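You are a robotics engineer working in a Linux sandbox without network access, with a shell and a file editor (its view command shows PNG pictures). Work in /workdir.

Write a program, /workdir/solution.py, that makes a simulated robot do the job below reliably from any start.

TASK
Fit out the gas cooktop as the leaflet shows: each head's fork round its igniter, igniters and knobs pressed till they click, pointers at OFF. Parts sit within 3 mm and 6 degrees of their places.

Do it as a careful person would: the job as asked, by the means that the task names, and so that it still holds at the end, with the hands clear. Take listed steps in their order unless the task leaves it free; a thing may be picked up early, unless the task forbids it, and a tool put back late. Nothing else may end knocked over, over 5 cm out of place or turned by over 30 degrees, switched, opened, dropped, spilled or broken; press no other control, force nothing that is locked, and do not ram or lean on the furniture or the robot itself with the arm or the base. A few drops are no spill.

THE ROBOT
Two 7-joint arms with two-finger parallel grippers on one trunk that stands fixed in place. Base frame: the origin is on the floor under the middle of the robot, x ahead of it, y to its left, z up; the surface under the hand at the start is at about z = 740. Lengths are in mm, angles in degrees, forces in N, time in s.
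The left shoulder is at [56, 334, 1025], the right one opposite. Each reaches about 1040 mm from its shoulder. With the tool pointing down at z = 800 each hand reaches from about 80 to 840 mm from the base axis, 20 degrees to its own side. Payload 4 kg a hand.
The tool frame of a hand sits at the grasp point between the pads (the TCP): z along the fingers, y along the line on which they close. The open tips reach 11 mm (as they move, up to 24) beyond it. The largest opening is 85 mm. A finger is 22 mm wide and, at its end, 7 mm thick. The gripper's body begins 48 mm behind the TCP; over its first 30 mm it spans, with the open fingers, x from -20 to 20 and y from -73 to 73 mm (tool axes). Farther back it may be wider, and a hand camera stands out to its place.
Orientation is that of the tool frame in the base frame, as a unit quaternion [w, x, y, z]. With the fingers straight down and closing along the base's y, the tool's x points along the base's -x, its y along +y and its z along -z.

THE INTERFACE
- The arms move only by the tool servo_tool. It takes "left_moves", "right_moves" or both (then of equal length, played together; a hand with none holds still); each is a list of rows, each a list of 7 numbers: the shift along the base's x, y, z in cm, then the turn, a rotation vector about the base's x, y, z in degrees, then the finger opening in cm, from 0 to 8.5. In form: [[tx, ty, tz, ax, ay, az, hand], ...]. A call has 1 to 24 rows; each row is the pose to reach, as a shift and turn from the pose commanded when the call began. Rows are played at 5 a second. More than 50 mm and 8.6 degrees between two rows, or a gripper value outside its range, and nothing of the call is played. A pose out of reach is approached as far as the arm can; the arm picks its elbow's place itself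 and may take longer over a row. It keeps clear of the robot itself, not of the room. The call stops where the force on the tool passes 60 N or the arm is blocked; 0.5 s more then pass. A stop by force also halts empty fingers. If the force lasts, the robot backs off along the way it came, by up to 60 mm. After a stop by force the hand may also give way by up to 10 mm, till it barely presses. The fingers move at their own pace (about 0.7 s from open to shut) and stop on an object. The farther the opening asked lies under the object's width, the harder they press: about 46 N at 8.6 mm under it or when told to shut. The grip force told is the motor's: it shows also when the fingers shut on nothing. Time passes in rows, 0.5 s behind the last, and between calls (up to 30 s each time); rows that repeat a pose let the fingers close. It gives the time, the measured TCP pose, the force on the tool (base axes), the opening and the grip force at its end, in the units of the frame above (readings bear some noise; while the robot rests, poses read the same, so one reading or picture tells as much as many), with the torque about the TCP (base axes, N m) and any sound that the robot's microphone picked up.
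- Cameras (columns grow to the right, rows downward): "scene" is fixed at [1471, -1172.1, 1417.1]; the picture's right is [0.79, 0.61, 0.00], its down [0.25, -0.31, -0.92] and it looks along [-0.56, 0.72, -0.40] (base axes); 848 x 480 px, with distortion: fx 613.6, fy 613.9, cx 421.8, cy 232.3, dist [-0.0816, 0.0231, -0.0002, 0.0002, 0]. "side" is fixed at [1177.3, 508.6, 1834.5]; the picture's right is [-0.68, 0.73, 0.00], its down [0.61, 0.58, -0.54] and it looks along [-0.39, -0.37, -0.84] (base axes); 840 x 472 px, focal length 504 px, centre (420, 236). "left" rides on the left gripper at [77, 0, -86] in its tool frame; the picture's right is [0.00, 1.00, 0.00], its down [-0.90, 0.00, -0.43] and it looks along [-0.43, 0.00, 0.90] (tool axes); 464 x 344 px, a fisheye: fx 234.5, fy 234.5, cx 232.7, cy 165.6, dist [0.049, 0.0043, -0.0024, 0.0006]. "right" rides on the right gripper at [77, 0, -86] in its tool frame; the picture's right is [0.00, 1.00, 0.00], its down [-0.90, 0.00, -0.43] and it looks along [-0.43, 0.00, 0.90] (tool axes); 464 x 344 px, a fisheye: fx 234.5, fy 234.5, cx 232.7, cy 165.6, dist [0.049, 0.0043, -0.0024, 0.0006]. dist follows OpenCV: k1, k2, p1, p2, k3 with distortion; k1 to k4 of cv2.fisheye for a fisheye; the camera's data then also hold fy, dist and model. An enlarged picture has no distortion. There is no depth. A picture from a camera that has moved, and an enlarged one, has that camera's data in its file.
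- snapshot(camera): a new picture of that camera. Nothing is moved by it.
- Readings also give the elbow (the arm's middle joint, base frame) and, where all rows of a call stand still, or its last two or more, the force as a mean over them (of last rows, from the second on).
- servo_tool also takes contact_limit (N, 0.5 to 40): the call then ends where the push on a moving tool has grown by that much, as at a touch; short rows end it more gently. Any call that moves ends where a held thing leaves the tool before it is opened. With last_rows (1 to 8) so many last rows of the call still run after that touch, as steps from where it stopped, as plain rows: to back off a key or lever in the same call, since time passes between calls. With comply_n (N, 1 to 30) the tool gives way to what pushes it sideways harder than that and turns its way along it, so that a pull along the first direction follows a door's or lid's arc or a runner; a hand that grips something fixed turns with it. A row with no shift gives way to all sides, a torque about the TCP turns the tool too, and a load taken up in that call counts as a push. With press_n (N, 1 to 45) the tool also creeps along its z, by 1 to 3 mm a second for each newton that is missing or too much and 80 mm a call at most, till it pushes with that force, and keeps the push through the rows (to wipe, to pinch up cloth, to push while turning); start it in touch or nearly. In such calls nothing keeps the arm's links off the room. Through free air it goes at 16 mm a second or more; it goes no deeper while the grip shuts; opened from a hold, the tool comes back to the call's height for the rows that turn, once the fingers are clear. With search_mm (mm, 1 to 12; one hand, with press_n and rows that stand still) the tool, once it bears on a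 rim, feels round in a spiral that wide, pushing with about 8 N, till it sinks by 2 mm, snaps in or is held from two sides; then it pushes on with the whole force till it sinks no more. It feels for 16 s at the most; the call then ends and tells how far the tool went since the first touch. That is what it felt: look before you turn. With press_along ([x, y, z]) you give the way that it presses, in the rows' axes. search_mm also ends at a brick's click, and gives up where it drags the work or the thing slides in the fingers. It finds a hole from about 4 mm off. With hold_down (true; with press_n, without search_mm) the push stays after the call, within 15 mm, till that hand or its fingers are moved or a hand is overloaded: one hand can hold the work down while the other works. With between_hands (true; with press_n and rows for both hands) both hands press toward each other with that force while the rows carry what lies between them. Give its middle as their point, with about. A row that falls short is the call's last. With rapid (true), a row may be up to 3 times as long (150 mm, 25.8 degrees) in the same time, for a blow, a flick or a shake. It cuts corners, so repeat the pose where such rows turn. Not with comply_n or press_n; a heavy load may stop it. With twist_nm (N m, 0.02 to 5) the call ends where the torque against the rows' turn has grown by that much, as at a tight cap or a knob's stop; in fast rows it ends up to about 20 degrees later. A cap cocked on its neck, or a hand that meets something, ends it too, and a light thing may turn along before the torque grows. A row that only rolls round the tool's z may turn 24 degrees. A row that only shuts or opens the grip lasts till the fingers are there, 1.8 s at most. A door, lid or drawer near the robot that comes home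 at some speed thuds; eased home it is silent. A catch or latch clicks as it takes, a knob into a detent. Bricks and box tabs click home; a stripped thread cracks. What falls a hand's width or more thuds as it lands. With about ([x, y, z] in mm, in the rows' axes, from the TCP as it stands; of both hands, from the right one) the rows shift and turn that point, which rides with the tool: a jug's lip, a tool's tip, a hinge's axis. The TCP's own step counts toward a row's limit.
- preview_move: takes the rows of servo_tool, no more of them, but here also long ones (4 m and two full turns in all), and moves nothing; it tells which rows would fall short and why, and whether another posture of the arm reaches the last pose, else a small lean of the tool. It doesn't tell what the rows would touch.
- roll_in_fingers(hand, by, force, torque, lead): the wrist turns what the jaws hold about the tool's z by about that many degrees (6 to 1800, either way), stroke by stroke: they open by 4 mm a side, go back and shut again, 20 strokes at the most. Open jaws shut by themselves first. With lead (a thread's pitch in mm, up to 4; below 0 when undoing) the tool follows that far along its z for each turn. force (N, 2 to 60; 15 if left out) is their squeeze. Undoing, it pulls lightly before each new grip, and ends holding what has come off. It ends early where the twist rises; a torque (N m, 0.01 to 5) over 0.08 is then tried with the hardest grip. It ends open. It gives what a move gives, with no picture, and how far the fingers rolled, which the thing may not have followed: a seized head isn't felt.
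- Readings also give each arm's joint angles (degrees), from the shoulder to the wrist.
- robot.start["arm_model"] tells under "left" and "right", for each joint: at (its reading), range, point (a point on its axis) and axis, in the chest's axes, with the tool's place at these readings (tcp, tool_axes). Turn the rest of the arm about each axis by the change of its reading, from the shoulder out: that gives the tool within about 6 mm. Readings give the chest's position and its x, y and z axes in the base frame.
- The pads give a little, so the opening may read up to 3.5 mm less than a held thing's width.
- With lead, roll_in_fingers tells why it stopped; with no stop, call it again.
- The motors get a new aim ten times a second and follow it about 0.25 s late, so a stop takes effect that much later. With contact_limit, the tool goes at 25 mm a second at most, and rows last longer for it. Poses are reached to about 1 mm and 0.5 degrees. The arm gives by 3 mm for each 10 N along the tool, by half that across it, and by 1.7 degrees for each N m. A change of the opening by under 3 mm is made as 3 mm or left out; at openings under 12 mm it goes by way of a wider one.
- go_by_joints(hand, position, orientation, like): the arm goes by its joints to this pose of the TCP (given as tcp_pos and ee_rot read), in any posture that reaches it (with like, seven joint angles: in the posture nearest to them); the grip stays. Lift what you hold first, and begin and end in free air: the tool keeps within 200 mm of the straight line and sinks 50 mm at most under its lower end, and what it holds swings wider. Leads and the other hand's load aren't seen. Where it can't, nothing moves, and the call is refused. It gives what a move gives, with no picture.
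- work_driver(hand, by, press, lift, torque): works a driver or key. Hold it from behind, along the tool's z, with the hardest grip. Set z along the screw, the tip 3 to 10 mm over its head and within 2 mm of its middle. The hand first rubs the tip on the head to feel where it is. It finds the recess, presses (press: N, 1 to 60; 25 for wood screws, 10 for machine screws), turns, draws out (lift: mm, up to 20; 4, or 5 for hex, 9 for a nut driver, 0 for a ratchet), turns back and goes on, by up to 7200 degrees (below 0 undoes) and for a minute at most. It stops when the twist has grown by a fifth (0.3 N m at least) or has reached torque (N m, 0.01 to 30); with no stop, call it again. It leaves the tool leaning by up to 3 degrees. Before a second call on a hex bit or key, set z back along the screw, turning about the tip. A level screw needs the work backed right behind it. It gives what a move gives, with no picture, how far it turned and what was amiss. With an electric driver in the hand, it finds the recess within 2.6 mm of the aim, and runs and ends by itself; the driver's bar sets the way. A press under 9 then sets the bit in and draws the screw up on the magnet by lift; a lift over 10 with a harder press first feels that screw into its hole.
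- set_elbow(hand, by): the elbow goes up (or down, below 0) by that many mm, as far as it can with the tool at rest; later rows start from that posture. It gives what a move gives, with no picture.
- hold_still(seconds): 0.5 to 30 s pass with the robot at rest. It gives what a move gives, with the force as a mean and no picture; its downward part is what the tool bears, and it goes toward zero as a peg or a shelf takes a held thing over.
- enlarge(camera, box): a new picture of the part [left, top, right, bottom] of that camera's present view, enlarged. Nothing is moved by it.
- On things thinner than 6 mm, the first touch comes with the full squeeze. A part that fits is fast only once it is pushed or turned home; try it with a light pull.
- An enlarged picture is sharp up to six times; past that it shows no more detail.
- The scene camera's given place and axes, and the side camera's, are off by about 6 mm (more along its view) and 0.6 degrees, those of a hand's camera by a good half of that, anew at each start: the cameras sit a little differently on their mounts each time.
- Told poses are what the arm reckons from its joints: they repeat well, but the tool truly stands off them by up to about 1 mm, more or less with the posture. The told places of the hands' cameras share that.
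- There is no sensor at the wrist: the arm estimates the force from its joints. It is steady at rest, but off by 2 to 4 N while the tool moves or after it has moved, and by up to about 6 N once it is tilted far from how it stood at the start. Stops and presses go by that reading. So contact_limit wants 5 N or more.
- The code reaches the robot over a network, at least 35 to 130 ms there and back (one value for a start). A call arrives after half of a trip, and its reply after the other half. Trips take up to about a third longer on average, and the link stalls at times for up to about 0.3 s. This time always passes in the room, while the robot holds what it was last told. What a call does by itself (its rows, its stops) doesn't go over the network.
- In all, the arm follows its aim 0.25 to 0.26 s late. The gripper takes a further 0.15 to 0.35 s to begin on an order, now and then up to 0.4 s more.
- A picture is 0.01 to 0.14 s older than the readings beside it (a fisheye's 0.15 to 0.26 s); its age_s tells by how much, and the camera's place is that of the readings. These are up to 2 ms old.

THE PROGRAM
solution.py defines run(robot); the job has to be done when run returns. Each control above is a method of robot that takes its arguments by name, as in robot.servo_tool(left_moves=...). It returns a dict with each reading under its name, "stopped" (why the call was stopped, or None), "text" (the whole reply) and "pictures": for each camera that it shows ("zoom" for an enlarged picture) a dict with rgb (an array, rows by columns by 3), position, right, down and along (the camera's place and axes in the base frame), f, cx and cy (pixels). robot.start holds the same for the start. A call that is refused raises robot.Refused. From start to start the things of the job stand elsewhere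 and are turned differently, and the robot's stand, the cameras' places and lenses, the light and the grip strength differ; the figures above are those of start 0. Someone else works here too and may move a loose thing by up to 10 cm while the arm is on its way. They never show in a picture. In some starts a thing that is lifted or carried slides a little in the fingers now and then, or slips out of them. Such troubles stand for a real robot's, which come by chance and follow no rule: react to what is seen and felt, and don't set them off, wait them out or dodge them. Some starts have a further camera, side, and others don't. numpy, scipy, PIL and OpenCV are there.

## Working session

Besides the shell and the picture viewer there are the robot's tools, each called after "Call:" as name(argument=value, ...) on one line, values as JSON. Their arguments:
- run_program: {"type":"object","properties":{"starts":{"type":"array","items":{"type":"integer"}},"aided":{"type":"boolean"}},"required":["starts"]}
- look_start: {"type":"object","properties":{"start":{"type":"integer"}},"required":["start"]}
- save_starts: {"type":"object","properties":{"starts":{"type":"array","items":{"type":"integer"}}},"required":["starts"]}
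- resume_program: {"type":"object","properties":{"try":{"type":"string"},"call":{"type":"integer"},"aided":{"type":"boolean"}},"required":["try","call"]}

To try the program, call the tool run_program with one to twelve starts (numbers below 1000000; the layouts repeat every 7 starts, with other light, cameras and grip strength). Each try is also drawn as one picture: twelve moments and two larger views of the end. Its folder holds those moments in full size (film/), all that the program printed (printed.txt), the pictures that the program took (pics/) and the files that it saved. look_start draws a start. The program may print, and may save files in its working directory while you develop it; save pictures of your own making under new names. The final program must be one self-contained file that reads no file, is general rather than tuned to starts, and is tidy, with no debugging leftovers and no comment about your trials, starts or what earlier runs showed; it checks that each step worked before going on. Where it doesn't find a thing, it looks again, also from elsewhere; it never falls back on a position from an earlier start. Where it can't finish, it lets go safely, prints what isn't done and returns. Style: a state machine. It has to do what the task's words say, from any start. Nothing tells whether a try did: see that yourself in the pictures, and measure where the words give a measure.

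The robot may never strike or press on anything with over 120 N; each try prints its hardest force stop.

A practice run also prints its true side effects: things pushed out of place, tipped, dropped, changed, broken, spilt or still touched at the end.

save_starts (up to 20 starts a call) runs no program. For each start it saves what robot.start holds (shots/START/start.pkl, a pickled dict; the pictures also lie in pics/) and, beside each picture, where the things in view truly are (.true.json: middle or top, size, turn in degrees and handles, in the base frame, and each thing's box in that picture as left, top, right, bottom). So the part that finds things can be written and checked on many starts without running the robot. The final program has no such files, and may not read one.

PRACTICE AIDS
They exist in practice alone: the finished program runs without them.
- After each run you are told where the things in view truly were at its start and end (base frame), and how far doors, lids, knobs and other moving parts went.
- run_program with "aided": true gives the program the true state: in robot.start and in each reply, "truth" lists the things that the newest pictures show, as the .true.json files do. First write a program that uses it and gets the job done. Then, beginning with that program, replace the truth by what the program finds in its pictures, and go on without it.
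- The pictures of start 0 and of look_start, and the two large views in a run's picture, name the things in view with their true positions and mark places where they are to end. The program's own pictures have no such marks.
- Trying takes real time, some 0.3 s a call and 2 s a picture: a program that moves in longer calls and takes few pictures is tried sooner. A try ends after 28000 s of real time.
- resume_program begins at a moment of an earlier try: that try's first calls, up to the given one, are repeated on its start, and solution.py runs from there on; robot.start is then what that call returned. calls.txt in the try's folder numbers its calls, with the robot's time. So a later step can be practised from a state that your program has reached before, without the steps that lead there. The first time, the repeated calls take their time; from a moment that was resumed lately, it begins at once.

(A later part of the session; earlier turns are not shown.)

```bash
cd /workdir && cat src/4_arms.py src/5_planner.py
```

```text
# ---------------------------------------------------------------- arms

MOUNT = frame((77, 0, -85.5), (0, -25.5, 0)) @ level(0, 0, 0, 90)     # the hand camera in the tool frame
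UPPER_ARM, FOREARM, WRIST = 421.0, 314.5, 309.5
READY_JOINTS = [-22, 26, -27, 69, 12, 87, -3]
ROWS_PER_CALL = 24
DOWN = [0, 0, -1]


def leg(start, end, step):
    """Rows from one pose to another that begin and end gently, `step` mm apart at the most."""
    length = max(np.linalg.norm(end[:3, 3] - start[:3, 3]) / step, np.linalg.norm(turn_between(start, end)) / 7.5)
    count = max(int(np.ceil(1.5 * length)), 1)
    return [blend(start, end, part * part * (3 - 2 * part)) for part in np.arange(1, count + 1) / count]


class Arm:
    """One arm with its gripper and its camera."""

    def __init__(self, robot, name):
        self.robot, self.name, self.side = robot, name, 1 if name == 'left' else -1
        self.shoulder = np.array(robot.start['chest position']) + [58, self.side * 335, 0]
        self.lens = robot.start['pictures'][name]
        self.mount, self.opening, self.clicked, self.snags = MOUNT, 85.0, False, []
        self.read(robot.start)

    def read(self, reply):
        w, x, y, z = reply[self.name + '_ee_rot']
        self.pose = frame(reply[self.name + '_tcp_pos'], Rotation.from_quat([x, y, z, w]).as_rotvec(degrees=True))
        self.force = np.array(reply[self.name + '_ft_force'])
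        self.width = reply[self.name + '_gripper_width']
        self.squeeze = reply[self.name + '_grip_force']
        self.stopped = reply.get('stopped')
        self.clicked |= any(sound in str(reply.get('heard')) for sound in ('snap', 'click'))

    def strain(self, poses):
        """How awkward each of a stack of tool poses is; infinite where the arm should not go.

        Poses like one at which something went wrong (a snag) count as more awkward."""
        line = poses[:, :3, 3] - WRIST * poses[:, :3, 2] - self.shoulder
        reach, along = np.linalg.norm(line, axis=1), unit(line)
        outward = unit(np.cross([0, 0, self.side], along))
        lift = np.cos(0.26) * np.cross(along, outward) * self.side + np.sin(0.26) * outward
        ahead = (UPPER_ARM ** 2 - FOREARM ** 2 + reach ** 2) / (2 * reach)
        elbow = along * ahead[:, None] + lift * np.sqrt(np.maximum(UPPER_ARM ** 2 - ahead ** 2, 0))[:, None]
        bend = np.degrees(np.arccos(np.clip((unit(line - elbow) * poses[:, :3, 2]).sum(1), -1, 1)))
        twist = heading_of(poses) - np.degrees(np.arctan2(line[:, 1], line[:, 0]))
        cost = (np.maximum(reach - 680, 0) / 30) ** 2 + (np.maximum(32 - bend, 0) / 12) ** 2 + (twist / 70) ** 2
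        cost += (np.maximum(-self.side * poses[:, 1, 3] - 130, 0) / 40) ** 2
        for snag in self.snags:
            parallel = (poses[:, :3, :3] * snag[:3, :3]).sum((1, 2)) > 2.9
            cost += 5 * parallel * (np.linalg.norm(poses[:, :2, 3] - snag[:2, 3], axis=1) < 30)
        fine = (reach < 715) & (reach > 300) & (bend > 17) & (bend < 112)
        return np.where(fine & (np.abs(twist) < 125) & (np.abs(heading_of(poses)) < 112), cost, np.inf)

    def servo(self, poses, **options):
        """Play poses as rows; False if the robot stopped on the way."""
        origin = self.pose
        for first in range(0, len(poses), ROWS_PER_CALL):
            batch = poses[first:first + ROWS_PER_CALL]
            rows = [np.r_[(pose - origin)[:3, 3] / 10, turn_between(origin, pose), self.opening / 10].tolist()
                    for pose in batch]
            self.read(self.robot.servo_tool(**{self.name + '_moves': rows}, **options))
            if self.stopped:
                return False
            origin = batch[-1]
        return True

    def follow(self, poses, step=45.0):
        """Straight legs through the poses, then a short rest; True if the hand arrived."""
        rows, last = [], self.pose
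        for pose in poses:
            more = leg(last, pose, step)
            if rows and len(rows) + len(more) + 3 > ROWS_PER_CALL:
                if not self.servo(rows):
                    return False
                rows = []
            rows, last = rows + more, pose
        return self.servo(rows + [last] * 3) and alike(self.pose, last, 6, 4)

    def lower(self, pose, heights):
        """Come down over a pose in steps, each of which takes out the error of the one before."""
        return all(self.follow([raised(pose, height)], 25) for height in heights)

    def feel(self, pose, step, limit=8):
        """Go slowly to a pose, or as far as a touch; True if it got there."""
        count = int(np.ceil(np.linalg.norm((pose - self.pose)[:3, 3]) / step))
        rows = [blend(self.pose, pose, part) for part in np.arange(1, count + 1) / count]
        return self.servo(rows + [pose], contact_limit=limit)

    def grip(self, opening):
        self.opening = min(opening, 85.0)
        self.servo([self.pose])

    def press(self, force):
        """Push straight down, giving way to the sides, and ease off again."""
        self.servo([self.pose] * 8, press_n=force, press_along=DOWN, comply_n=2)
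        self.ease_off()

    def probe(self):
        """Feel round for the way in, from a rim."""
        self.servo([self.pose] * 3, press_n=10, press_along=DOWN, search_mm=4)
        self.ease_off()

    def ease_off(self):
        if not self.stopped:
            self.servo([self.pose] * 5, press_n=3, press_along=DOWN, comply_n=2)

    def stroke(self, shift):
        """Draw the finger tips sideways over what they touch, pressing on it lightly."""
        self.servo(leg(self.pose, shifted(self.pose, shift), 4) + [shifted(self.pose, shift)] * 3,
                   press_n=6, press_along=DOWN)

    def unfold(self, pose):
        """Go by the joints into the working posture, with the camera in front."""
        if self.pose[2, 3] < pose[2, 3] + 10:
            self.follow([raised(self.pose, pose[2, 3] + 20 - self.pose[2, 3])])
        x, y, z, w = Rotation.from_matrix(pose[:3, :3]).as_quat().tolist()
        self.read(self.robot.go_by_joints(hand=self.name, position=pose[:3, 3].tolist(),
                                          orientation=[w, x, y, z], like=READY_JOINTS))
        self.read(self.robot.hold_still(seconds=0.5))

    def picture(self, box):
        picture = self.robot.enlarge(camera=self.name, box=[int(edge) for edge in box])['pictures']['zoom']
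        axes = np.transpose([picture['right'], picture['down'], picture['along']])
        told = frame(picture['position'], Rotation.from_matrix(axes).as_rotvec(degrees=True))
        self.pose = told @ inverse(MOUNT)
        return View(picture, self.pose @ self.mount, Thing(hand_shape(self.width), self.pose))

    def look(self, centre, radius):
        """A list with an enlarged picture of a ball in space; empty if its middle is out of view."""
        local = apply(inverse(self.pose @ self.mount), centre)
        angle, focal = np.arccos(unit(local)[2]), self.lens['f']
        pixel = [self.lens['cx'], self.lens['cy']] + unit(local[:2]) * focal * angle * (1 + 0.05 * angle ** 2)
        half = max(1.1 * focal * np.arcsin(min(radius / np.linalg.norm(local), 0.55)), 36)
        size = self.lens['rgb'].shape[1::-1]
        if (pixel < 0).any() or (pixel > size).any():
            return []
        return [self.picture([*np.maximum(pixel - half, 0), *np.minimum(pixel + half, size)])]

    def calibrate(self):
        """Find where the camera really sits from the open pads in its picture."""
        self.mount = MOUNT
        views = [self.picture(box) for box in ([90, 180, 210, 300], [255, 180, 375, 300])]
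        pads = views[0].hand
        for view in views:
            view.hand = None
        choose(pads, views, [pads.pose @ frame(d) for d in itertools.product(spread(12, 2), repeat=3)], 1.2)
        fit(pads, views, (4, 4, 4, 0.01, 0.01, 0.01), axes=pads.pose, windows=(2, 1.2))
        quality = fit(pads, views, (4, 4, 4, 0.35, 0.35, 0.35), axes=pads.pose, windows=(0.8, 0.5))
        self.mount = inverse(pads.pose) @ views[0].camera
        return quality > 0.7


# ---------------------------------------------------------------- planning

TILTS = np.arange(0, 36, 5)
LOOK = 70.0         # how far over a part the hand looks at it
TIPS = 5.0          # the opening at which the two finger tips are used as one


def tool_costs(arms, tools, cloud, things):
    """What it costs each arm to come straight down to each of a stack of tool poses: [arm, pose]."""
    slope, tilt = np.degrees(np.arcsin(np.abs(tools[:, 2, 1]).clip(0, 1))), tilt_of(tools)
    costs = np.full((len(arms), len(tools)), np.inf)
    sound = (slope < 14) & (tilt > -37) & (tilt < 83)
    if sound.any():
        tools, high = tools[sound], raised(tools[sound], LOOK)
        tilting = [eased(high, part) for part in np.linspace(0, 1, 6)]
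        strains = np.array([(arm.strain(tools) + np.max([arm.strain(p) for p in tilting], 0)) / 2 for arm in arms])
        for batch in np.array_split(np.flatnonzero(np.isfinite(strains).any(0)), 1 + len(tools) // 500):
            clouds = apply(tools[batch], cloud)
            over = clouds[..., 2] - clouds[..., 2].min(1, keepdims=True)
            clouds[..., 2] -= np.minimum(0.3 * over, 8) + 0.5
            gap = clearance(clouds, things)
            strains[:, batch] += np.where(gap > 1, np.maximum(10 - gap, 0) ** 2 / 16, np.inf)
        costs[:, sound] = strains + (slope[sound] / 8) ** 2 + ((tilt[sound] - tilt_of(tilting[-1])) / 25) ** 2
    return costs


class Grasps:
    """The ways to take a standing part, as tool poses in its frame: [turn about its axis, grip and tilt]."""

    def __init__(self, shape):
        self.cloud = hand_cloud(shape.width)
        corner = frame((11, 0, -tip_reach(shape.width)))
        ways = [level(x, 0, shape.low, heading) @ tool_pose((0.18 * tilt - 11, 0, 0), 0, tilt) @ corner
                for x, heading in shape.grips for tilt in TILTS]
        self.poses = np.array([[level(0, 0, 0, turn * 360 / shape.turns) @ way for way in ways]
                               for turn in range(shape.turns)])
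        own = clearance(apply(self.poses.reshape(-1, 4, 4), self.cloud) - [0, 0, 4], [Thing(shape, np.eye(4))])
        tilts = np.tile(((TILTS - 12) / 16) ** 2, len(shape.grips))
        self.own = np.where(own.reshape(shape.turns, -1) > 1.2, tilts, np.inf)

    def costs(self, arms, pose, things):
        """The cost of each grasp of the part at this pose among these things: [arm, turn, way]."""
        costs = tool_costs(arms, (pose @ self.poses).reshape(-1, 4, 4), self.cloud, things)
        return costs.reshape(len(arms), *self.own.shape) + self.own / 2


def pairings(pick, place):
    """The best grasp for both ends of a move, for each turn of the part at its end: costs and indices."""
    total = np.array([pick + np.roll(place, -turn, axis=1) for turn in range(pick.shape[1])])
    total = total.reshape(len(total), -1)
    return total.min(1), np.transpose(np.unravel_index(total.argmin(1), pick.shape))


def plan_righting(part, arms, things, spots):
    """How to stand a fallen part up on one of the spots, or else lay it so that this can be done next.

    Returns the cost, the arm, the grasp and the pose in which the part is let go."""
    shape, lean, cloud = part.shape, lean_of(part.pose), hand_cloud(part.shape.width)
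    slope = part.pose[2 if 3 < lean < 170 else 1]
    downhill = np.degrees(np.arctan2(-slope[1], -slope[0]))
    grasps = np.array([level(0, 0, z, downhill + turn) @ tool_pose((0, 0, 0), 0, tilt)
                       @ frame((across, 0, depth - tip_reach(shape.width)))
                       for turn in range(0, 360, 180 if lean > 25 else 20) for z in shape.bands
                       for tilt in range(-180, 180, 10) for across, depth in ((0, 8), (0, 4), (-7, 3.5), (7, 3.5))])

    def costs(poses, wanted):
        """[pose, arm, grasp] for poses that differ only in their place and their turn about the vertical."""
        wanted = wanted & (np.abs(tilt_of(poses[0] @ grasps) - 23) < 60)
        wanted[wanted] = clearance(apply(poses[0] @ grasps[wanted], cloud), [Thing(shape, poses[0])]) > 1.2
        result = np.full((len(poses), len(arms), len(grasps)), np.inf)
        for row, pose in zip(result, poses):
            row[:, wanted] = tool_costs(arms, pose @ grasps[wanted], cloud, things)
        return result

    def set_down(end_lean):
        attitude = frame(turn=(0, end_lean, 0)) @ level(0, 0, 0, -downhill)
        attitude = shifted(attitude, -np.r_[shape.middle(attitude)[:2], apply(attitude, shape.hull)[:, 2].min()])
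        return [spot @ level(0, 0, 0, yaw) @ attitude for spot in spots for yaw in range(0, 360, 30)]

    def standing(wanted):
        return np.vstack([costs(set_down(end_lean), wanted) + end_lean / 12 for end_lean in leans])

    leans, every = shape.leans if lean > 25 else [0], np.ones(len(grasps), bool)
    pick, ends = costs([part.pose], every)[0], [pose for end_lean in leans for pose in set_down(end_lean)]
    cheap = pick.min(0) < (np.inf if lean > 25 else pick.min() + 2)
    total = pick + standing(cheap)
    if lean > 25 and cheap.any() and not np.isfinite(total.min()):
        ends = set_down(90)
        lying = costs(ends, every)
        onward = (lying + standing(np.isfinite(lying).any((0, 1))).min(0)).min((1, 2))
        total = pick + lying + np.minimum(onward, 50)[:, None, None]
    end, arm, grasp = np.unravel_index(total.argmin(), total.shape)
    return total.min(), arms[arm], grasps[grasp], ends[end]


def plan_drag(part, arms, things):
    """How to draw a part that can't be taken toward more room: the cost, the arm, its pose and its stroke."""
    hull, middle, axis = apply(part.pose, part.shape.hull), part.shape.middle(part.pose), part.pose[:3, 2]
    shifts = strokes = np.array([level(0, 0, 0, yaw)[:3, 0] * 30 for yaw in range(0, 360, 30)])
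    if part.shape is IGNITER and lean_of(part.pose) > 45:
        along = unit(axis * [1, 1, 0])
        steps, axes = np.array([*itertools.product((-35, 0, 35), (-6, 0, 6))]), [along, np.cross(along, DOWN)]
        shifts, strokes = steps @ axes, steps * [1, 2] @ axes       # what rolls goes half as far as the tips
    solid = [thing for thing in things if thing.shape is not TABLE]
    room = [clearance(hull + [0, 0, 3] + shifts[:, None] * share, solid).clip(-30, 25) for share in (0, 0.5, 1)]
    gain = np.where(room[1] > np.minimum(room[0], 1) - 1.5, room[2] - room[0], -np.inf)
    stroke, tops = strokes[gain.argmax()], hull[hull[:, 2] > hull[:, 2].max() - 1]
    tops = tops[::1 + len(tops) // 12]
    tops = tops + 3 * unit((middle - tops) * [1, 1, 0])
    ways = [(0, -8), (0, 0), (0, 8), (15, 10), (30, 10)]
    tools = np.array([tool_pose(top, heading, tilt) @ frame((across, 0, -tip_reach(TIPS)))
                      for top in tops for heading in range(-105, 106, 15) for tilt, across in ways])
    costs = sum(tool_costs(arms, shifted(tools, stroke * share), hand_cloud(TIPS - PLAY), things) for share in (0, 1))
    costs = costs + tilt_of(tools) / 5
    arm, tool = np.unravel_index(costs.argmin(), costs.shape)
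    return costs.min() if gain.max() > 1 else np.inf, arms[arm], tools[tool], stroke


def plan_views(spot, distance, count, arms, things):
    """An arm, and tool poses from which its camera sees a spot from different sides, with little in the way."""
    ring = spot + np.array([level(0, 0, 0, yaw)[:3, 0] * distance / 12 for yaw in range(0, 360, 45)])
    aims = [MOUNT @ frame(turn=(up, 0, 0)) @ frame(turn=(0, aside, 0)) @ frame((0, 0, distance))
            for up in (10, 22) for aside in (-18, 0, 18)]
    turned = [(tool_pose(spot, heading, tilt), aim) for heading in range(-75, 76, 25) for tilt in (0, 12, 24, 35)
              for aim in aims]
    tools = np.array([pose @ frame(-aim[:3, 3]) for pose, aim in turned])
    eyes = (tools @ MOUNT)[:, :3, 3]
    hidden = [np.any([thing.hides(ring, eye, 0) for thing in things], 0).mean() for eye in eyes]
    sides = unit(eyes - spot)
    costs = tool_costs(arms, raised(tools, -15), hand_cloud(85 - PLAY), things)
    plans = []
    for arm, cost in zip(arms, costs + 12 * np.array(hidden) + 4 * (1 - sides[:, 2])):
        total, poses = 0, []
        for _ in range(count):
            total, best = total + min(cost.min(), 99), cost.argmin()
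            poses += [tools[best]] if np.isfinite(cost[best]) else []
            cost = np.where(sides @ sides[best] > np.cos(0.38), np.inf, cost)
        plans.append((total, arm, poses))
    return min(plans, key=lambda plan: plan[0])[1:]


def route(start, end, cloud, things):
    """The lowest way from one tool pose to another that keeps the cloud clear: up, across and down."""
    def clear(a, b):
        count = 2 + int(max(np.linalg.norm((b - a)[:3, 3]) / 10, np.linalg.norm(turn_between(a, b)) / 4))
        poses = np.array([blend(a, b, part) for part in np.linspace(0, 1, count)])
        return clearance(apply(poses, cloud) - [0, 0, 14], things).min() > 10

    def at(pose, height):
        return raised(pose, max(height - pose[2, 3], 0))

    ends = np.array([start, end])
    first, last = [[] if alike(pose, eased(pose), 1, 5) else [eased(pose)] for pose in ends]
    middle = tool_pose(ends[:, :3, 3].mean(0), heading_of(ends).mean(), tilt_of(eased(ends)).mean())
    direct = [middle] if np.ptp(heading_of(ends)) > 150 else []
    for height, by in itertools.product(ends[:, 2, 3].min() + np.arange(0, 330, 15),
                                        (direct, [shifted(middle, (80, 0, 0))])):
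        corners = [at(corner, height) for corner in (start, *first, *by, *last, end)]
        if all(clear(a, b) for a, b in zip(corners, corners[1:])):
            break
    way = [start, *corners, end]
    return [b for a, b in zip(way, way[1:]) if not np.allclose(a, b)]
```

```bash
cd /workdir && sed -n 1,300p src/6_job.py
```

```text
# ---------------------------------------------------------------- the job

WIDE = [92, 0, 372, 280]
RELAY_SPOTS = [(-55, -62, 0), (-120, -70, 0), (20, -130, 0), (150, 10, 0), (-180, -70, 0),     # in the cooktop's frame
               *itertools.product((-440, -330, 330, 440), (-120, -40, 60), [-PLATE])]
SEARCH_SPOTS = np.array([*itertools.product((510.0, 690, 870, 330), range(-540, 541, 180))])
MOST_TRIES = 12
MOST_REFUSALS = 10


class Seat:
    """Where a part belongs, in the cooktop's frame.

    entry: how far over that pose the part begins to engage; under: the seat of the part that carries it."""

    def __init__(self, name, shape, pose, entry, under=None, clicks=False):
        self.name, self.shape, self.pose, self.entry, self.under = name, shape, pose, entry, under
        self.clicks, self.part = clicks, None


def leaflet_steps():
    """The seats, step by step as the leaflet orders them."""
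    igniters, heads, caps, knobs, grates = {}, {}, {}, {}, {}
    for (size, (x, y, r)), spindle in zip(BURNERS.items(), SPINDLES):
        igniters[size] = Seat(size + ' igniter', IGNITER, level(x, y + r + 12, 1.5), 8, clicks=True)
        heads[size] = Seat(size + ' head', HEADS[size], level(x, y, 8), 27)
        caps[size] = Seat(size + ' cap', CAPS[size], level(x, y, 15), 5, heads[size])
        knobs[size] = Seat(size + ' knob', KNOB, level(*spindle, 5.5), 13, clicks=True)
        grates[size] = Seat(size + ' grate', GRATE, level(x, y, 0), 5)
    x, y, _ = BURNERS['large']
    flame_ring = Seat('flame ring', FLAME_RING, level(x, y, 14.3), 5, heads['large'])
    caps['large'] = Seat('large cap', CAPS['large'], level(x, y, 23.2), 5, flame_ring)
    wok_ring = Seat('wok ring', WOK_RING, level(x, y, 45.7), 6.3, grates['large'])
    return [list(step) for step in (igniters.values(), heads.values(), [flame_ring], caps.values(),
                                    knobs.values(), grates.values(), [wok_ring])]


class Move:
    """One part's way into a seat: by which arm and grasp, and turned by how much from the seat's pose.

    A move with a stroke has no seat: the finger tips only draw the part aside."""

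    def __init__(self, cost, part, seat, arm, grasp, turn=0, stroke=None):
        self.cost, self.part, self.seat, self.arm, self.grasp, self.turn = cost, part, seat, arm, grasp, turn
        self.origin, self.held, self.pushes, self.stroke = part.pose, inverse(grasp), [25, 35, 45], stroke


class Job:
    """The state machine: each state is a method that returns the next one."""

    def __init__(self, robot):
        self.robot, self.arms = robot, [Arm(robot, 'left'), Arm(robot, 'right')]
        self.steps = leaflet_steps()
        self.seats = [seat for step in self.steps for seat in step]
        self.parts = [Thing(seat.shape, None) for seat in self.seats]
        self.tries = {part: 0 for part in self.parts}
        self.grasps = {shape: Grasps(shape) for shape in {seat.shape for seat in self.seats}}
        self.cooktop, self.leaflet, self.rack = Thing(COOKTOP, None), Thing(LEAFLET, None), Thing(RACK, None)
        self.table, self.move = Thing(TABLE, level(0, 0, 740)), None
        self.unsearched = {part: list(SEARCH_SPOTS) for part in self.parts}

    def run(self):
        state, refusals = self.set_up, 0
        while state:
            try:
                state = state()
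            except self.robot.Refused as refusal:
                refusals += 1
                if state == self.finish or refusals > MOST_REFUSALS:
                    print('The robot refused to go on:', refusal)
                    state = self.report
                elif self.move and self.holding():
                    state = self.put_back
                else:
                    state = self.hunt if self.leaflet.pose is not None else self.finish

    # ------------------------------------------------------------ what is known

    def things(self, without=None):
        everything = [self.table, self.cooktop, self.leaflet, self.rack, *self.parts]
        return [thing for thing in everything if thing.pose is not None and thing is not without]

    def near(self, thing, reach=200):
        return [other for other in self.things(thing)
                if other.shape in (TABLE, COOKTOP, LEAFLET) or apart(other.pose, thing.pose) < reach]

    def over_table(self, height):
        return self.table.pose[2, 3] + height

    def ground(self, point):
        """The point on the plate or on the table that is under another."""
        inside = np.abs(apply(inverse(self.cooktop.pose), (*point[:2], 0))[:2]).max() < 200
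        return np.r_[point[:2], self.over_table(PLATE * inside)]

    def rested(self, part):
        """A part as the planning takes it: not sunk into the plate or the table by an error of sight."""
        lowest = apply(part.pose, part.shape.hull)[:, 2].min()
        surface = self.over_table(PLATE * (lowest > self.over_table(PLATE - 5)))
        return Thing(part.shape, raised(part.pose, max(surface - lowest, 0)))

    def forget(self, part):
        """Give up a part's place; it is to be searched for from there outward."""
        last = part.shape.middle(part.pose)[:2]
        spots = sorted(SEARCH_SPOTS, key=lambda spot: np.linalg.norm(spot - last))
        part.pose, self.unsearched[part] = None, [last, *spots]

    def seated(self):
        return [seat.part for seat in self.seats if seat.part]

    def loose(self):
        return [part for part in self.parts if part not in self.seated()]

    def place(self, seat, turn=0):
        origin = frame(seat.pose[:3, 3])
        return upright(self.cooktop.pose @ origin) @ inverse(origin) @ seat.pose @ level(0, 0, 0, turn)

    def goal(self):
        """The tool pose that puts the held part into its seat, leaning toward the middle of what carries it."""
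        move = self.move
        place = self.place(move.seat, move.turn)
        if move.seat.under:
            place[:2, 3] += 0.65 * (move.seat.under.part.pose - place)[:2, 3]
        return place @ inverse(move.held)

    # ------------------------------------------------------------ moving

    def home(self, arm):
        return tool_pose((540, arm.side * 430, self.over_table(320)), 0, 10)

    def travel(self, arm, pose, load=None):
        """Take the hand to a pose over everything in the way, once the other hand has made room."""
        other = self.arms[arm is self.arms[0]]
        if other.pose[1, 3] * other.side < 400 or other.pose[2, 3] < self.over_table(280):
            self.go(other, self.home(other))
        return self.go(arm, pose, load)

    def go(self, arm, pose, load=None):
        cloud = hand_cloud(max(arm.width, arm.opening) - PLAY)
        if load:
            cloud = np.vstack([cloud, apply(self.move.held, load.shape.cloud(8))])
        for _ in range(2):
            if arm.follow(route(arm.pose, pose, cloud, self.things(load)), 35 if load else 48):
                return True
            if load and not self.holding():
                return False
        arm.snags.append(pose)
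        return False

    def holding(self):
        arm = self.move.arm
        return arm.opening == 0 and abs(arm.width - self.move.part.shape.width) < 4

    # ------------------------------------------------------------ seeing

    def close_up(self, arm, thing):
        return arm.look(thing.shape.middle(thing.pose), max(thing.shape.size + 10, 22))

    def look_round(self, spot, radius, distance, count):
        """The arm that looked, and its pictures of a ball in space from several sides."""
        (arm, poses), views = plan_views(spot, distance, count, self.arms, self.things()), []
        arm.opening = 85.0
        for pose in poses:
            self.travel(arm, pose)
            views += arm.look(spot, radius)
        return arm, views

    def sight(self, thing, views, reach, turn):
        """Refit a thing that is known within `reach` mm and `turn` degrees.

        Returns how well it matches, or 0 if it is not there."""
        before, others = thing.pose, self.near(thing)
        turn = turn if thing.shape.symmetry > 5 else 0
        choose(thing, views, around(thing.pose, reach, 1), 0.6, others)
        choose(thing, views, around(thing.pose, 0, 1, turn, 1), 0.4, others)
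        quality = fit(thing, views, (2, 2, 1, 0.01, 0.01, 3 if turn else 0.01), others)
        colours = [colour for colour in (view.colour(thing) for view in views) if colour]
        dark = colours and np.mean(colours, 0)[0] < 0.55
        if quality > 0.55 and (dark or thing.shape.colour != 'dark'):
            return quality
        thing.pose = before
        return 0

    def recognise(self, arm, thing):
        """Whether a thing is at about its pose, and fits there better than the others of its kind."""
        shape, pose = thing.shape, thing.pose
        views, turn = self.close_up(arm, thing), 4 if shape in (GRATE, RACK) else shape.symmetry / 2
        quality = self.sight(thing, views, 4, turn)
        return (quality > (0.75 if shape is RACK else 0)
                and all(self.sight(Thing(rival, pose), views, 7, 180) < quality for rival in rivals(shape)))

    def inspect(self, part, spot):
        """Look closely for a part that lies anyhow at a spot; True if it is there."""
        shape, others = part.shape, self.things(part)
        _, views = self.look_round(spot, shape.size + 28, max(190, 2.2 * shape.size), 3)
        if len(views) < 2:
            return False
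        found = find_anyhow(shape, views, spot[:2], 22, spot[2] + spread(24, 6), 2 if shape is GRATE else 0.8, others)
        trials = [Thing(shape, pose) for _, pose in best_few(shape, found, others, 20, 3, 12)]
        trials = [trial for trial in trials if settle(trial, views, others) > 0.62 and could_rest(trial, others, 4)]
        if not trials:
            return False
        best = max(trials, key=lambda trial: agreement(trial, views, others))
        bar = agreement(best, views, others)
        for rival in [Thing(rival, best.pose) for rival in rivals(shape)]:
            settle(rival, views, others)
            if agreement(rival, views, others) > bar:
                return False
        if bar > 30:
            part.pose = best.pose
        return bar > 30

    def see_held(self):
        """Refit the part between the pads, where it may have slid; True if it is there."""
        move, arm, part = self.move, self.move.arm, self.move.part
        part.pose = arm.pose @ move.held
        if not self.holding():
            return False
        views = self.close_up(arm, part)
        part.pose = arm.pose @ move.held
        pads = level(*apply(arm.pose, (0, 0, tip_reach(arm.width) - 8)), heading_of(arm.pose))
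        slides = [pads @ frame((x, 0, z)) @ inverse(pads) for x in spread(3, 0.5) for z in spread(8, 1)]
        choose(part, views, np.array(slides) @ part.pose, 0.25)
        if part.shape.symmetry == 360:
            choose(part, views, around(part.pose, 0, 1, 12, 1), 0.3)
        quality = fit(part, views, (1, 0.4, 1.5, 1, 2, 2), axes=pads, windows=(0.9, 0.6))
        move.held = inverse(arm.pose) @ part.pose
        return quality > 0.45

    def see_seat(self, arm, seat):
        """Refit the cooktop from what lies round a seat, and the part that carries the seat."""
        spot, before = self.place(seat)[:3, 3], self.cooktop.pose
        views = arm.look(spot, 130) + (arm.look(spot, seat.shape.size + 22) if seat.shape.size < 50 else [])
        others = self.things(self.cooktop)
        choose(self.cooktop, views, around(before, 3, 0.75), 0.5, others)
        if fit(self.cooktop, views, (1.5, 1.5, 1.5, 0.1, 0.1, 0.3), others, frame(spot)) < 0.45:
            self.cooktop.pose = before
            return False
        for part in self.seated():
            part.pose = self.cooktop.pose @ inverse(before) @ part.pose
        base = seat.under and seat.under.part
        return not base or fit(base, views, (1, 1, 0.5, 0.1, 0.1, 1), self.things(base)) > 0.4

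    def verify(self, arm, view):
        """Refit the loose parts that a wide view shows, and forget those that are not where they were."""
        for part in self.loose():
            if part.pose is not None and self.in_plain_view(view, part):
                if not self.sight(part, [view], 2, 2) and not self.sight(part, self.close_up(arm, part), 4, 6):
                    self.forget(part)

    def scan(self, arm):
        """Look for the things whose place is not known among those that stand on the table in view."""
        view, z = arm.picture(WIDE), self.over_table(0)
        self.verify(arm, view)
        reach = 0.85 * (view.eye[2] - z)
        centre = view.eye + view.camera[:3, 2] * (z - view.eye[2]) / view.camera[2, 2]
        plan = Plan([view], centre[:2] - reach, centre[:2] + reach, 1.5)
        for shape in (GRATE, WOK_RING, RACK, *HEADS.values(), FLAME_RING, *CAPS.values(), KNOB, IGNITER):
            lost = [thing for thing in [*self.parts, self.rack] if thing.shape is shape and thing.pose is None]
            for pose in self.candidates(plan, shape, z, len(lost) + 3) if lost else []:
                thing = Thing(shape, pose)
                if lost and self.is_free(thing) and self.recognise(arm, thing):
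                    lost.pop().pose = thing.pose

    def candidates(self, plan, shape, z, count):
        yaws = np.arange(0, shape.symmetry, 3) if shape in (GRATE, RACK) else [90]
        poses = [pose for score, pose in plan.matches(shape, z, yaws, count) if score > 0.45]
        if shape is IGNITER and self.rack.pose is not None:
            poses = [self.rack.pose @ level(x, 0, 6.5) for x in (-45, 0, 45)] + poses
        return poses

    def in_plain_view(self, view, thing):
        points = apply(thing.pose, thing.shape.edges[:, :3])
        steep = unit(view.eye - thing.pose[:3, 3])[2] > 0.8
        return steep and view.shows(points, self.near(thing)).mean() > 0.8

    def is_free(self, thing):
        """Whether a thing could stand there, beside those that are known."""
        cloud = apply(thing.pose, np.vstack([thing.shape.cloud(8), [0, 0, 0]])) + [0, 0, 4]
        others = [other for other in self.near(thing, 260) if other not in (self.leaflet, self.table)]
        return (clearance(cloud[None], others)[0] > -3.5
                and all(apart(other.pose, thing.pose) > 15 for other in others if other is not self.rack))

    # ------------------------------------------------------------ choosing

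    def free_spots(self, part):
        """The relay spots with room for a part, as seats, the nearest first."""
        spots = [Seat('relay', part.shape, level(*position), 0) for position in RELAY_SPOTS]
        footprints = apply(np.array([self.place(spot) for spot in spots]), part.shape.cloud(8)) + [0, 0, 3]
        spots = [spot for spot, room in zip(spots, clearance(footprints, self.things(part))) if room > 8]
        return sorted(spots, key=lambda spot: apart(self.place(spot), part.pose))

    def is_covered(self, part):
        """Whether a part lies so far under the plate's edge that it can't be lifted."""
        return clearance(apply(part.pose, part.shape.hull)[None] + [0, 0, 5], [self.cooktop])[0] < -4

    def best_move(self, part, seat):
        """The cheapest move that brings a part into a seat, if need be by way of a relay spot."""
        grasps, others = self.grasps[part.shape], self.things(part)
        turns = np.arange(part.shape.turns) * 360 / part.shape.turns
        pick = grasps.costs(self.arms, self.rested(part).pose, self.near(part, 400))
```

```bash
cd /workdir && sed -n 300,560p src/6_job.py
```

```text
        pick = grasps.costs(self.arms, self.rested(part).pose, self.near(part, 400))
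        if lean_of(part.pose) > 25 or self.is_covered(part):
            pick += np.inf
        place = grasps.costs(self.arms, self.place(seat), others)

        def move(cost, to, turn, index):
            return Move(cost, part, to, self.arms[index[0]], grasps.poses[index[1], index[2]], turn)

        costs, indices = pairings(pick, place)
        costs = np.where(turns % part.shape.symmetry == 0, costs + np.abs(wrap(turns)) * 1e-4, np.inf)
        moves = [move(costs.min(), seat, turns[costs.argmin()], indices[costs.argmin()])]
        for spot in self.free_spots(part)[:8] if costs.min() > 4 and np.isfinite(pick.min()) else []:
            if apart(self.place(spot), part.pose) > 20:
                there = grasps.costs(self.arms, self.place(spot), others)
                (first, indices), (second, _) = pairings(pick, there), pairings(there, place)
                fits = (turns[:, None] + turns) % part.shape.symmetry == 0
                total = first + np.where(fits, second, np.inf).min(1) + 4
                moves.append(move(total.min(), spot, turns[total.argmin()], indices[total.argmin()]))
        return min(moves, key=lambda move: move.cost)

    def rescue(self, part):
        """A move for a part that can't go to a seat from where it lies: to a free spot, or else just aside."""
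        others, spots = self.things(part), [self.place(spot) for spot in self.free_spots(part)[:4]]
        if part.shape.bands and spots and not self.is_covered(part):
            cost, arm, grasp, end = plan_righting(self.rested(part), self.arms, others, spots)
            if np.isfinite(cost):
                return Move(cost, part, Seat('relay', part.shape, inverse(self.cooktop.pose) @ end, 0), arm, grasp)
        cost, arm, tool, stroke = plan_drag(part, self.arms, others)
        return Move(cost, part, None, arm, inverse(part.pose) @ tool, stroke=stroke)

    # ------------------------------------------------------------ states

    def set_up(self):
        for arm in self.arms:
            arm.unfold(self.home(arm))
            if not arm.calibrate():
                arm.follow([shifted(self.home(arm), (60, arm.side * 60, -60))])
                arm.calibrate()
        return self.find_cooktop

    def find_cooktop(self):
        beside, above = [arm.picture(WIDE) for arm in self.arms], []
        for x in (600, 680, 540):
            for arm in self.arms:
                self.travel(arm, tool_pose((x, arm.side * 90, self.over_table(300)), -20 * arm.side, 10))
                above.append(arm.picture(WIDE))
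            plan = Plan(above, (350, -350), (1000, 350), 3)
            self.cooktop.pose = plan.matches(COOKTOP, self.over_table(PLATE), np.arange(60, 120, 1.5), 1)[0][1]
            if fit(self.cooktop, above, (5, 5, 8, 0.01, 0.01, 2), windows=(5, 3, 2)) > 0.5:
                break
        else:
            return self.finish
        self.table.pose = level(0, 0, self.cooktop.pose[2, 3] - PLATE)
        poses = [self.cooktop.pose @ level(x, 280 + y, -PLATE, yaw)
                 for x in spread(180, 8) for y in spread(32, 8) for yaw in spread(9, 3)]
        choose_sheet(self.leaflet, beside + above, poses, [self.cooktop])
        return self.survey

    def survey(self):
        """Look over the table from one place after another, until every part's place is known."""
        places = [(540, 430, 10), (720, 430, 20)], [(400, 450, 5), (600, 260, 10), (780, 300, 25), (640, 560, 15)]
        for group, arm in itertools.product(places, self.arms[::-1]):
            for x, y, tilt in group:
                if any(part.pose is None for part in self.parts):
                    self.travel(arm, tool_pose((x, arm.side * y, self.over_table(320)), 0, tilt))
                    self.scan(arm)
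        return self.hunt

    def hunt(self):
        """Search the next spot for a missing part, which may lie in any attitude and on anything."""
        part = next((part for part in self.loose() if part.pose is None and self.unsearched[part]), None)
        if not part:
            return self.choose_move
        shape, last_seen = part.shape, len(self.unsearched[part]) > len(SEARCH_SPOTS)
        spot, found = self.ground(self.unsearched[part].pop(0)) + [0, 0, 10], []
        arm, views = self.look_round(spot, 180, 330, 2)
        if not views:
            return self.hunt
        self.verify(arm, views[-1])
        reach, step = (120, 2) if shape is GRATE else (40, 1.25)
        for shift in itertools.product(spread(120 - reach, 80), repeat=2):
            tile = find_anyhow(shape, views, spot[:2] + shift, reach, self.over_table(np.arange(5, 115, 9)), step,
                               self.things())
            found += best_few(shape, tile, self.things(), 3, 25, 180)
        found.sort(key=lambda item: item[0] * (np.linalg.norm(shape.middle(item[1]) - spot) / 500 - 1))
        likely = [shape.middle(pose) for _, pose in best_few(shape, found, self.things(), 2 + last_seen, 25, 180)]
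        any(self.inspect(part, place) for place in likely + [spot] * last_seen)
        return self.hunt

    def lose(self, part):
        self.forget(part)
        return self.hunt

    def choose_move(self):
        """Take the next step of the leaflet: go on with the part last handled, or else with the one best at hand."""
        step = next(([s for s in step if not s.part] for step in self.steps if not all(s.part for s in step)), [])
        last, moves = self.move and self.move.part, []
        for shape in {seat.shape: None for seat in step}:
            parts = [part for part in self.loose()
                     if part.shape is shape and part.pose is not None and self.tries[part] < MOST_TRIES]
            options = [[self.best_move(part, seat) for part in parts] for seat in step if seat.shape is shape]
            pairs = linear_sum_assignment([[min(move.cost, 99) for move in row] for row in options])
            moves += [options[row][column] for row, column in zip(*pairs)]
        moves.sort(key=lambda move: (not (move.part is last and (move.cost < 99 or lean_of(last.pose) > 4)), move.cost))
        for move in moves:
            self.move = move if np.isfinite(move.cost) else self.rescue(move.part)
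            if np.isfinite(self.move.cost):
                self.tries[move.part] += 1
                return self.approach if self.move.seat else self.drag
        return self.finish

    def drag(self):
        move, arm, part = self.move, self.move.arm, self.move.part
        pose, arm.opening = part.pose @ move.grasp, TIPS
        if self.travel(arm, raised(pose, 40)) and arm.lower(pose, [16, 7]) and not arm.feel(raised(pose, -6), 2, 6):
            arm.stroke(move.stroke)
            part.pose = shifted(part.pose, move.stroke)
        arm.snags.append(pose)
        arm.follow([raised(arm.pose, 12)], 4)
        arm.follow([raised(arm.pose, LOOK)])
        return self.lose(part)

    def approach(self):
        move, arm, part = self.move, self.move.arm, self.move.part
        arm.opening = min(part.shape.width + PLAY, 85)
        if not self.travel(arm, raised(part.pose @ move.grasp, LOOK)):
            return self.choose_move
        turn = 180 if part.shape.symmetry == 360 and lean_of(part.pose) < 25 else 12
        if not self.sight(part, self.close_up(arm, part), 5, turn):
            return self.lose(part)
        return self.grasp if alike(part.pose, move.origin, 5, 6) else self.choose_move

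    def grasp(self):
        move, arm, part = self.move, self.move.arm, self.move.part
        pose = part.pose @ move.grasp
        tips = apply(pose, self.grasps[part.shape].cloud)[:, 2].min()
        top = apply(part.pose, part.shape.hull)[:, 2].max() - tips
        if arm.lower(pose, [top + 14, top + 4]) and arm.feel(pose, 5):
            arm.grip(0)
            move.held = inverse(arm.pose) @ part.pose
            move.held[1, 3] = inverse(move.grasp)[1, 3]
            if self.holding() and arm.follow([raised(pose, 20)], 6) and self.see_held():
                return self.carry
        arm.snags.append(pose)
        return self.put_back

    def put_back(self):
        """Set whatever is still held down where it came from, and look for the part anew."""
        move, arm, part = self.move, self.move.arm, self.move.part
        pose = move.origin @ inverse(move.held)
        if self.holding() and self.travel(arm, raised(pose, 20), part):
            arm.feel(raised(pose, -1), 3)
            part.pose = move.origin
        arm.grip(part.shape.width + PLAY)
        arm.follow([raised(arm.pose, LOOK)])
        return self.lose(part)

    def carry(self):
        """Bring the part near its seat, to where the camera sees the seat beyond it."""
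        move, arm, part, seat = self.move, self.move.arm, self.move.part, self.move.seat
        heading = np.radians(heading_of(self.goal()))
        back = part.shape.width / 2 + 14 if seat.entry and part.shape.size < 50 else 0
        pose = shifted(self.goal(), (-back * np.cos(heading), -back * np.sin(heading), seat.entry + 30))
        arrived = self.travel(arm, pose, part)
        if not (self.see_held() and arrived):
            return self.put_back
        if seat.entry:
            self.see_seat(arm, seat)
        return self.align

    def align(self):
        move, arm, entry = self.move, self.move.arm, self.move.seat.entry
        for _ in range(3):
            goal = self.goal()
            arrived = (arm.follow([raised(goal, max(arm.pose[2, 3] - goal[2, 3], entry + 22))], 20)
                       and arm.lower(goal, [entry + 13, entry + 5]))
            if not (self.see_held() and arrived):
                return self.put_back
            if np.linalg.norm((self.goal() - goal)[:3, 3] * [1, 1, 0.3]) < 1:
                break
        return self.seat_part

    def seat_part(self):
        move, arm, seat = self.move, self.move.arm, self.move.seat
        goal, arm.clicked = self.goal(), False
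        arm.feel(raised(goal, -1.5), 2.5)
        for remedy in (lambda: arm.press(8), arm.probe):
            if seat.entry and self.holding() and arm.pose[2, 3] - goal[2, 3] > (3.5 if seat.clicks else 2.5):
                remedy()
        if seat.clicks and self.holding() and not arm.clicked:
            arm.press(0.55 * arm.squeeze)
        return self.release

    def release(self):
        arm, part = self.move.arm, self.move.part
        part.pose = arm.pose @ self.move.held
        arm.grip(part.shape.width + PLAY)
        arm.follow([raised(arm.pose, 30), raised(arm.pose, LOOK)], 25)
        return self.check

    def check(self):
        move, arm, part, seat = self.move, self.move.arm, self.move.part, self.move.seat
        views, others, place = self.close_up(arm, part), self.near(part), self.place(seat, move.turn)
        choose(part, views, [*around(part.pose, 2, 0.5), *around(place, 2, 0.5)], 0.3, others)
        if fit(part, views, (1, 1, 1, 1.5, 1.5, 2), others, windows=(0.9, 0.6)) < 0.4:
            return self.lose(part)
        off = inverse(place) @ part.pose
        if lean_of(part.pose) < 3:
            part.pose = upright(part.pose)
        turned = abs(yaw_of(off)) if part.shape.symmetry > 5 else 0
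        if apart(place, part.pose) < 2.2 and abs(off[2, 3]) < 3 and max(lean_of(off), turned) < 4:
            if not seat.clicks or arm.clicked:
                seat.part = part
            elif move.pushes:
                return self.push_home
        return self.choose_move

    def push_home(self):
        """Press a part that has not clicked yet with the finger tips, which can push harder than the grip."""
        move, arm, part = self.move, self.move.arm, self.move.part
        arm.grip(TIPS)
        pose = self.goal()
        top = apply(part.pose, (0, 0, part.shape.probe[1]))
        pose = shifted(pose, top - apply(pose, (-10, 0, tip_reach(TIPS))))
        arm.lower(pose, [16, 7])
        arm.feel(raised(pose, -2), 2.5)
        while move.pushes and not arm.clicked:
            arm.press(move.pushes.pop(0))
        arm.follow([raised(pose, 20)], 25)
        arm.opening = part.shape.width + PLAY
        arm.follow([raised(self.goal(), LOOK)], 25)
        return self.check

    def finish(self):
        for arm in self.arms:
            self.travel(arm, self.home(arm))
        return self.report

    def report(self):
        undone = [seat.name for seat in self.seats if not seat.part]
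        print('Not done: ' + ', '.join(undone) if undone else 'The cooktop is fitted out.')


def run(robot):
    Job(robot).run()
```

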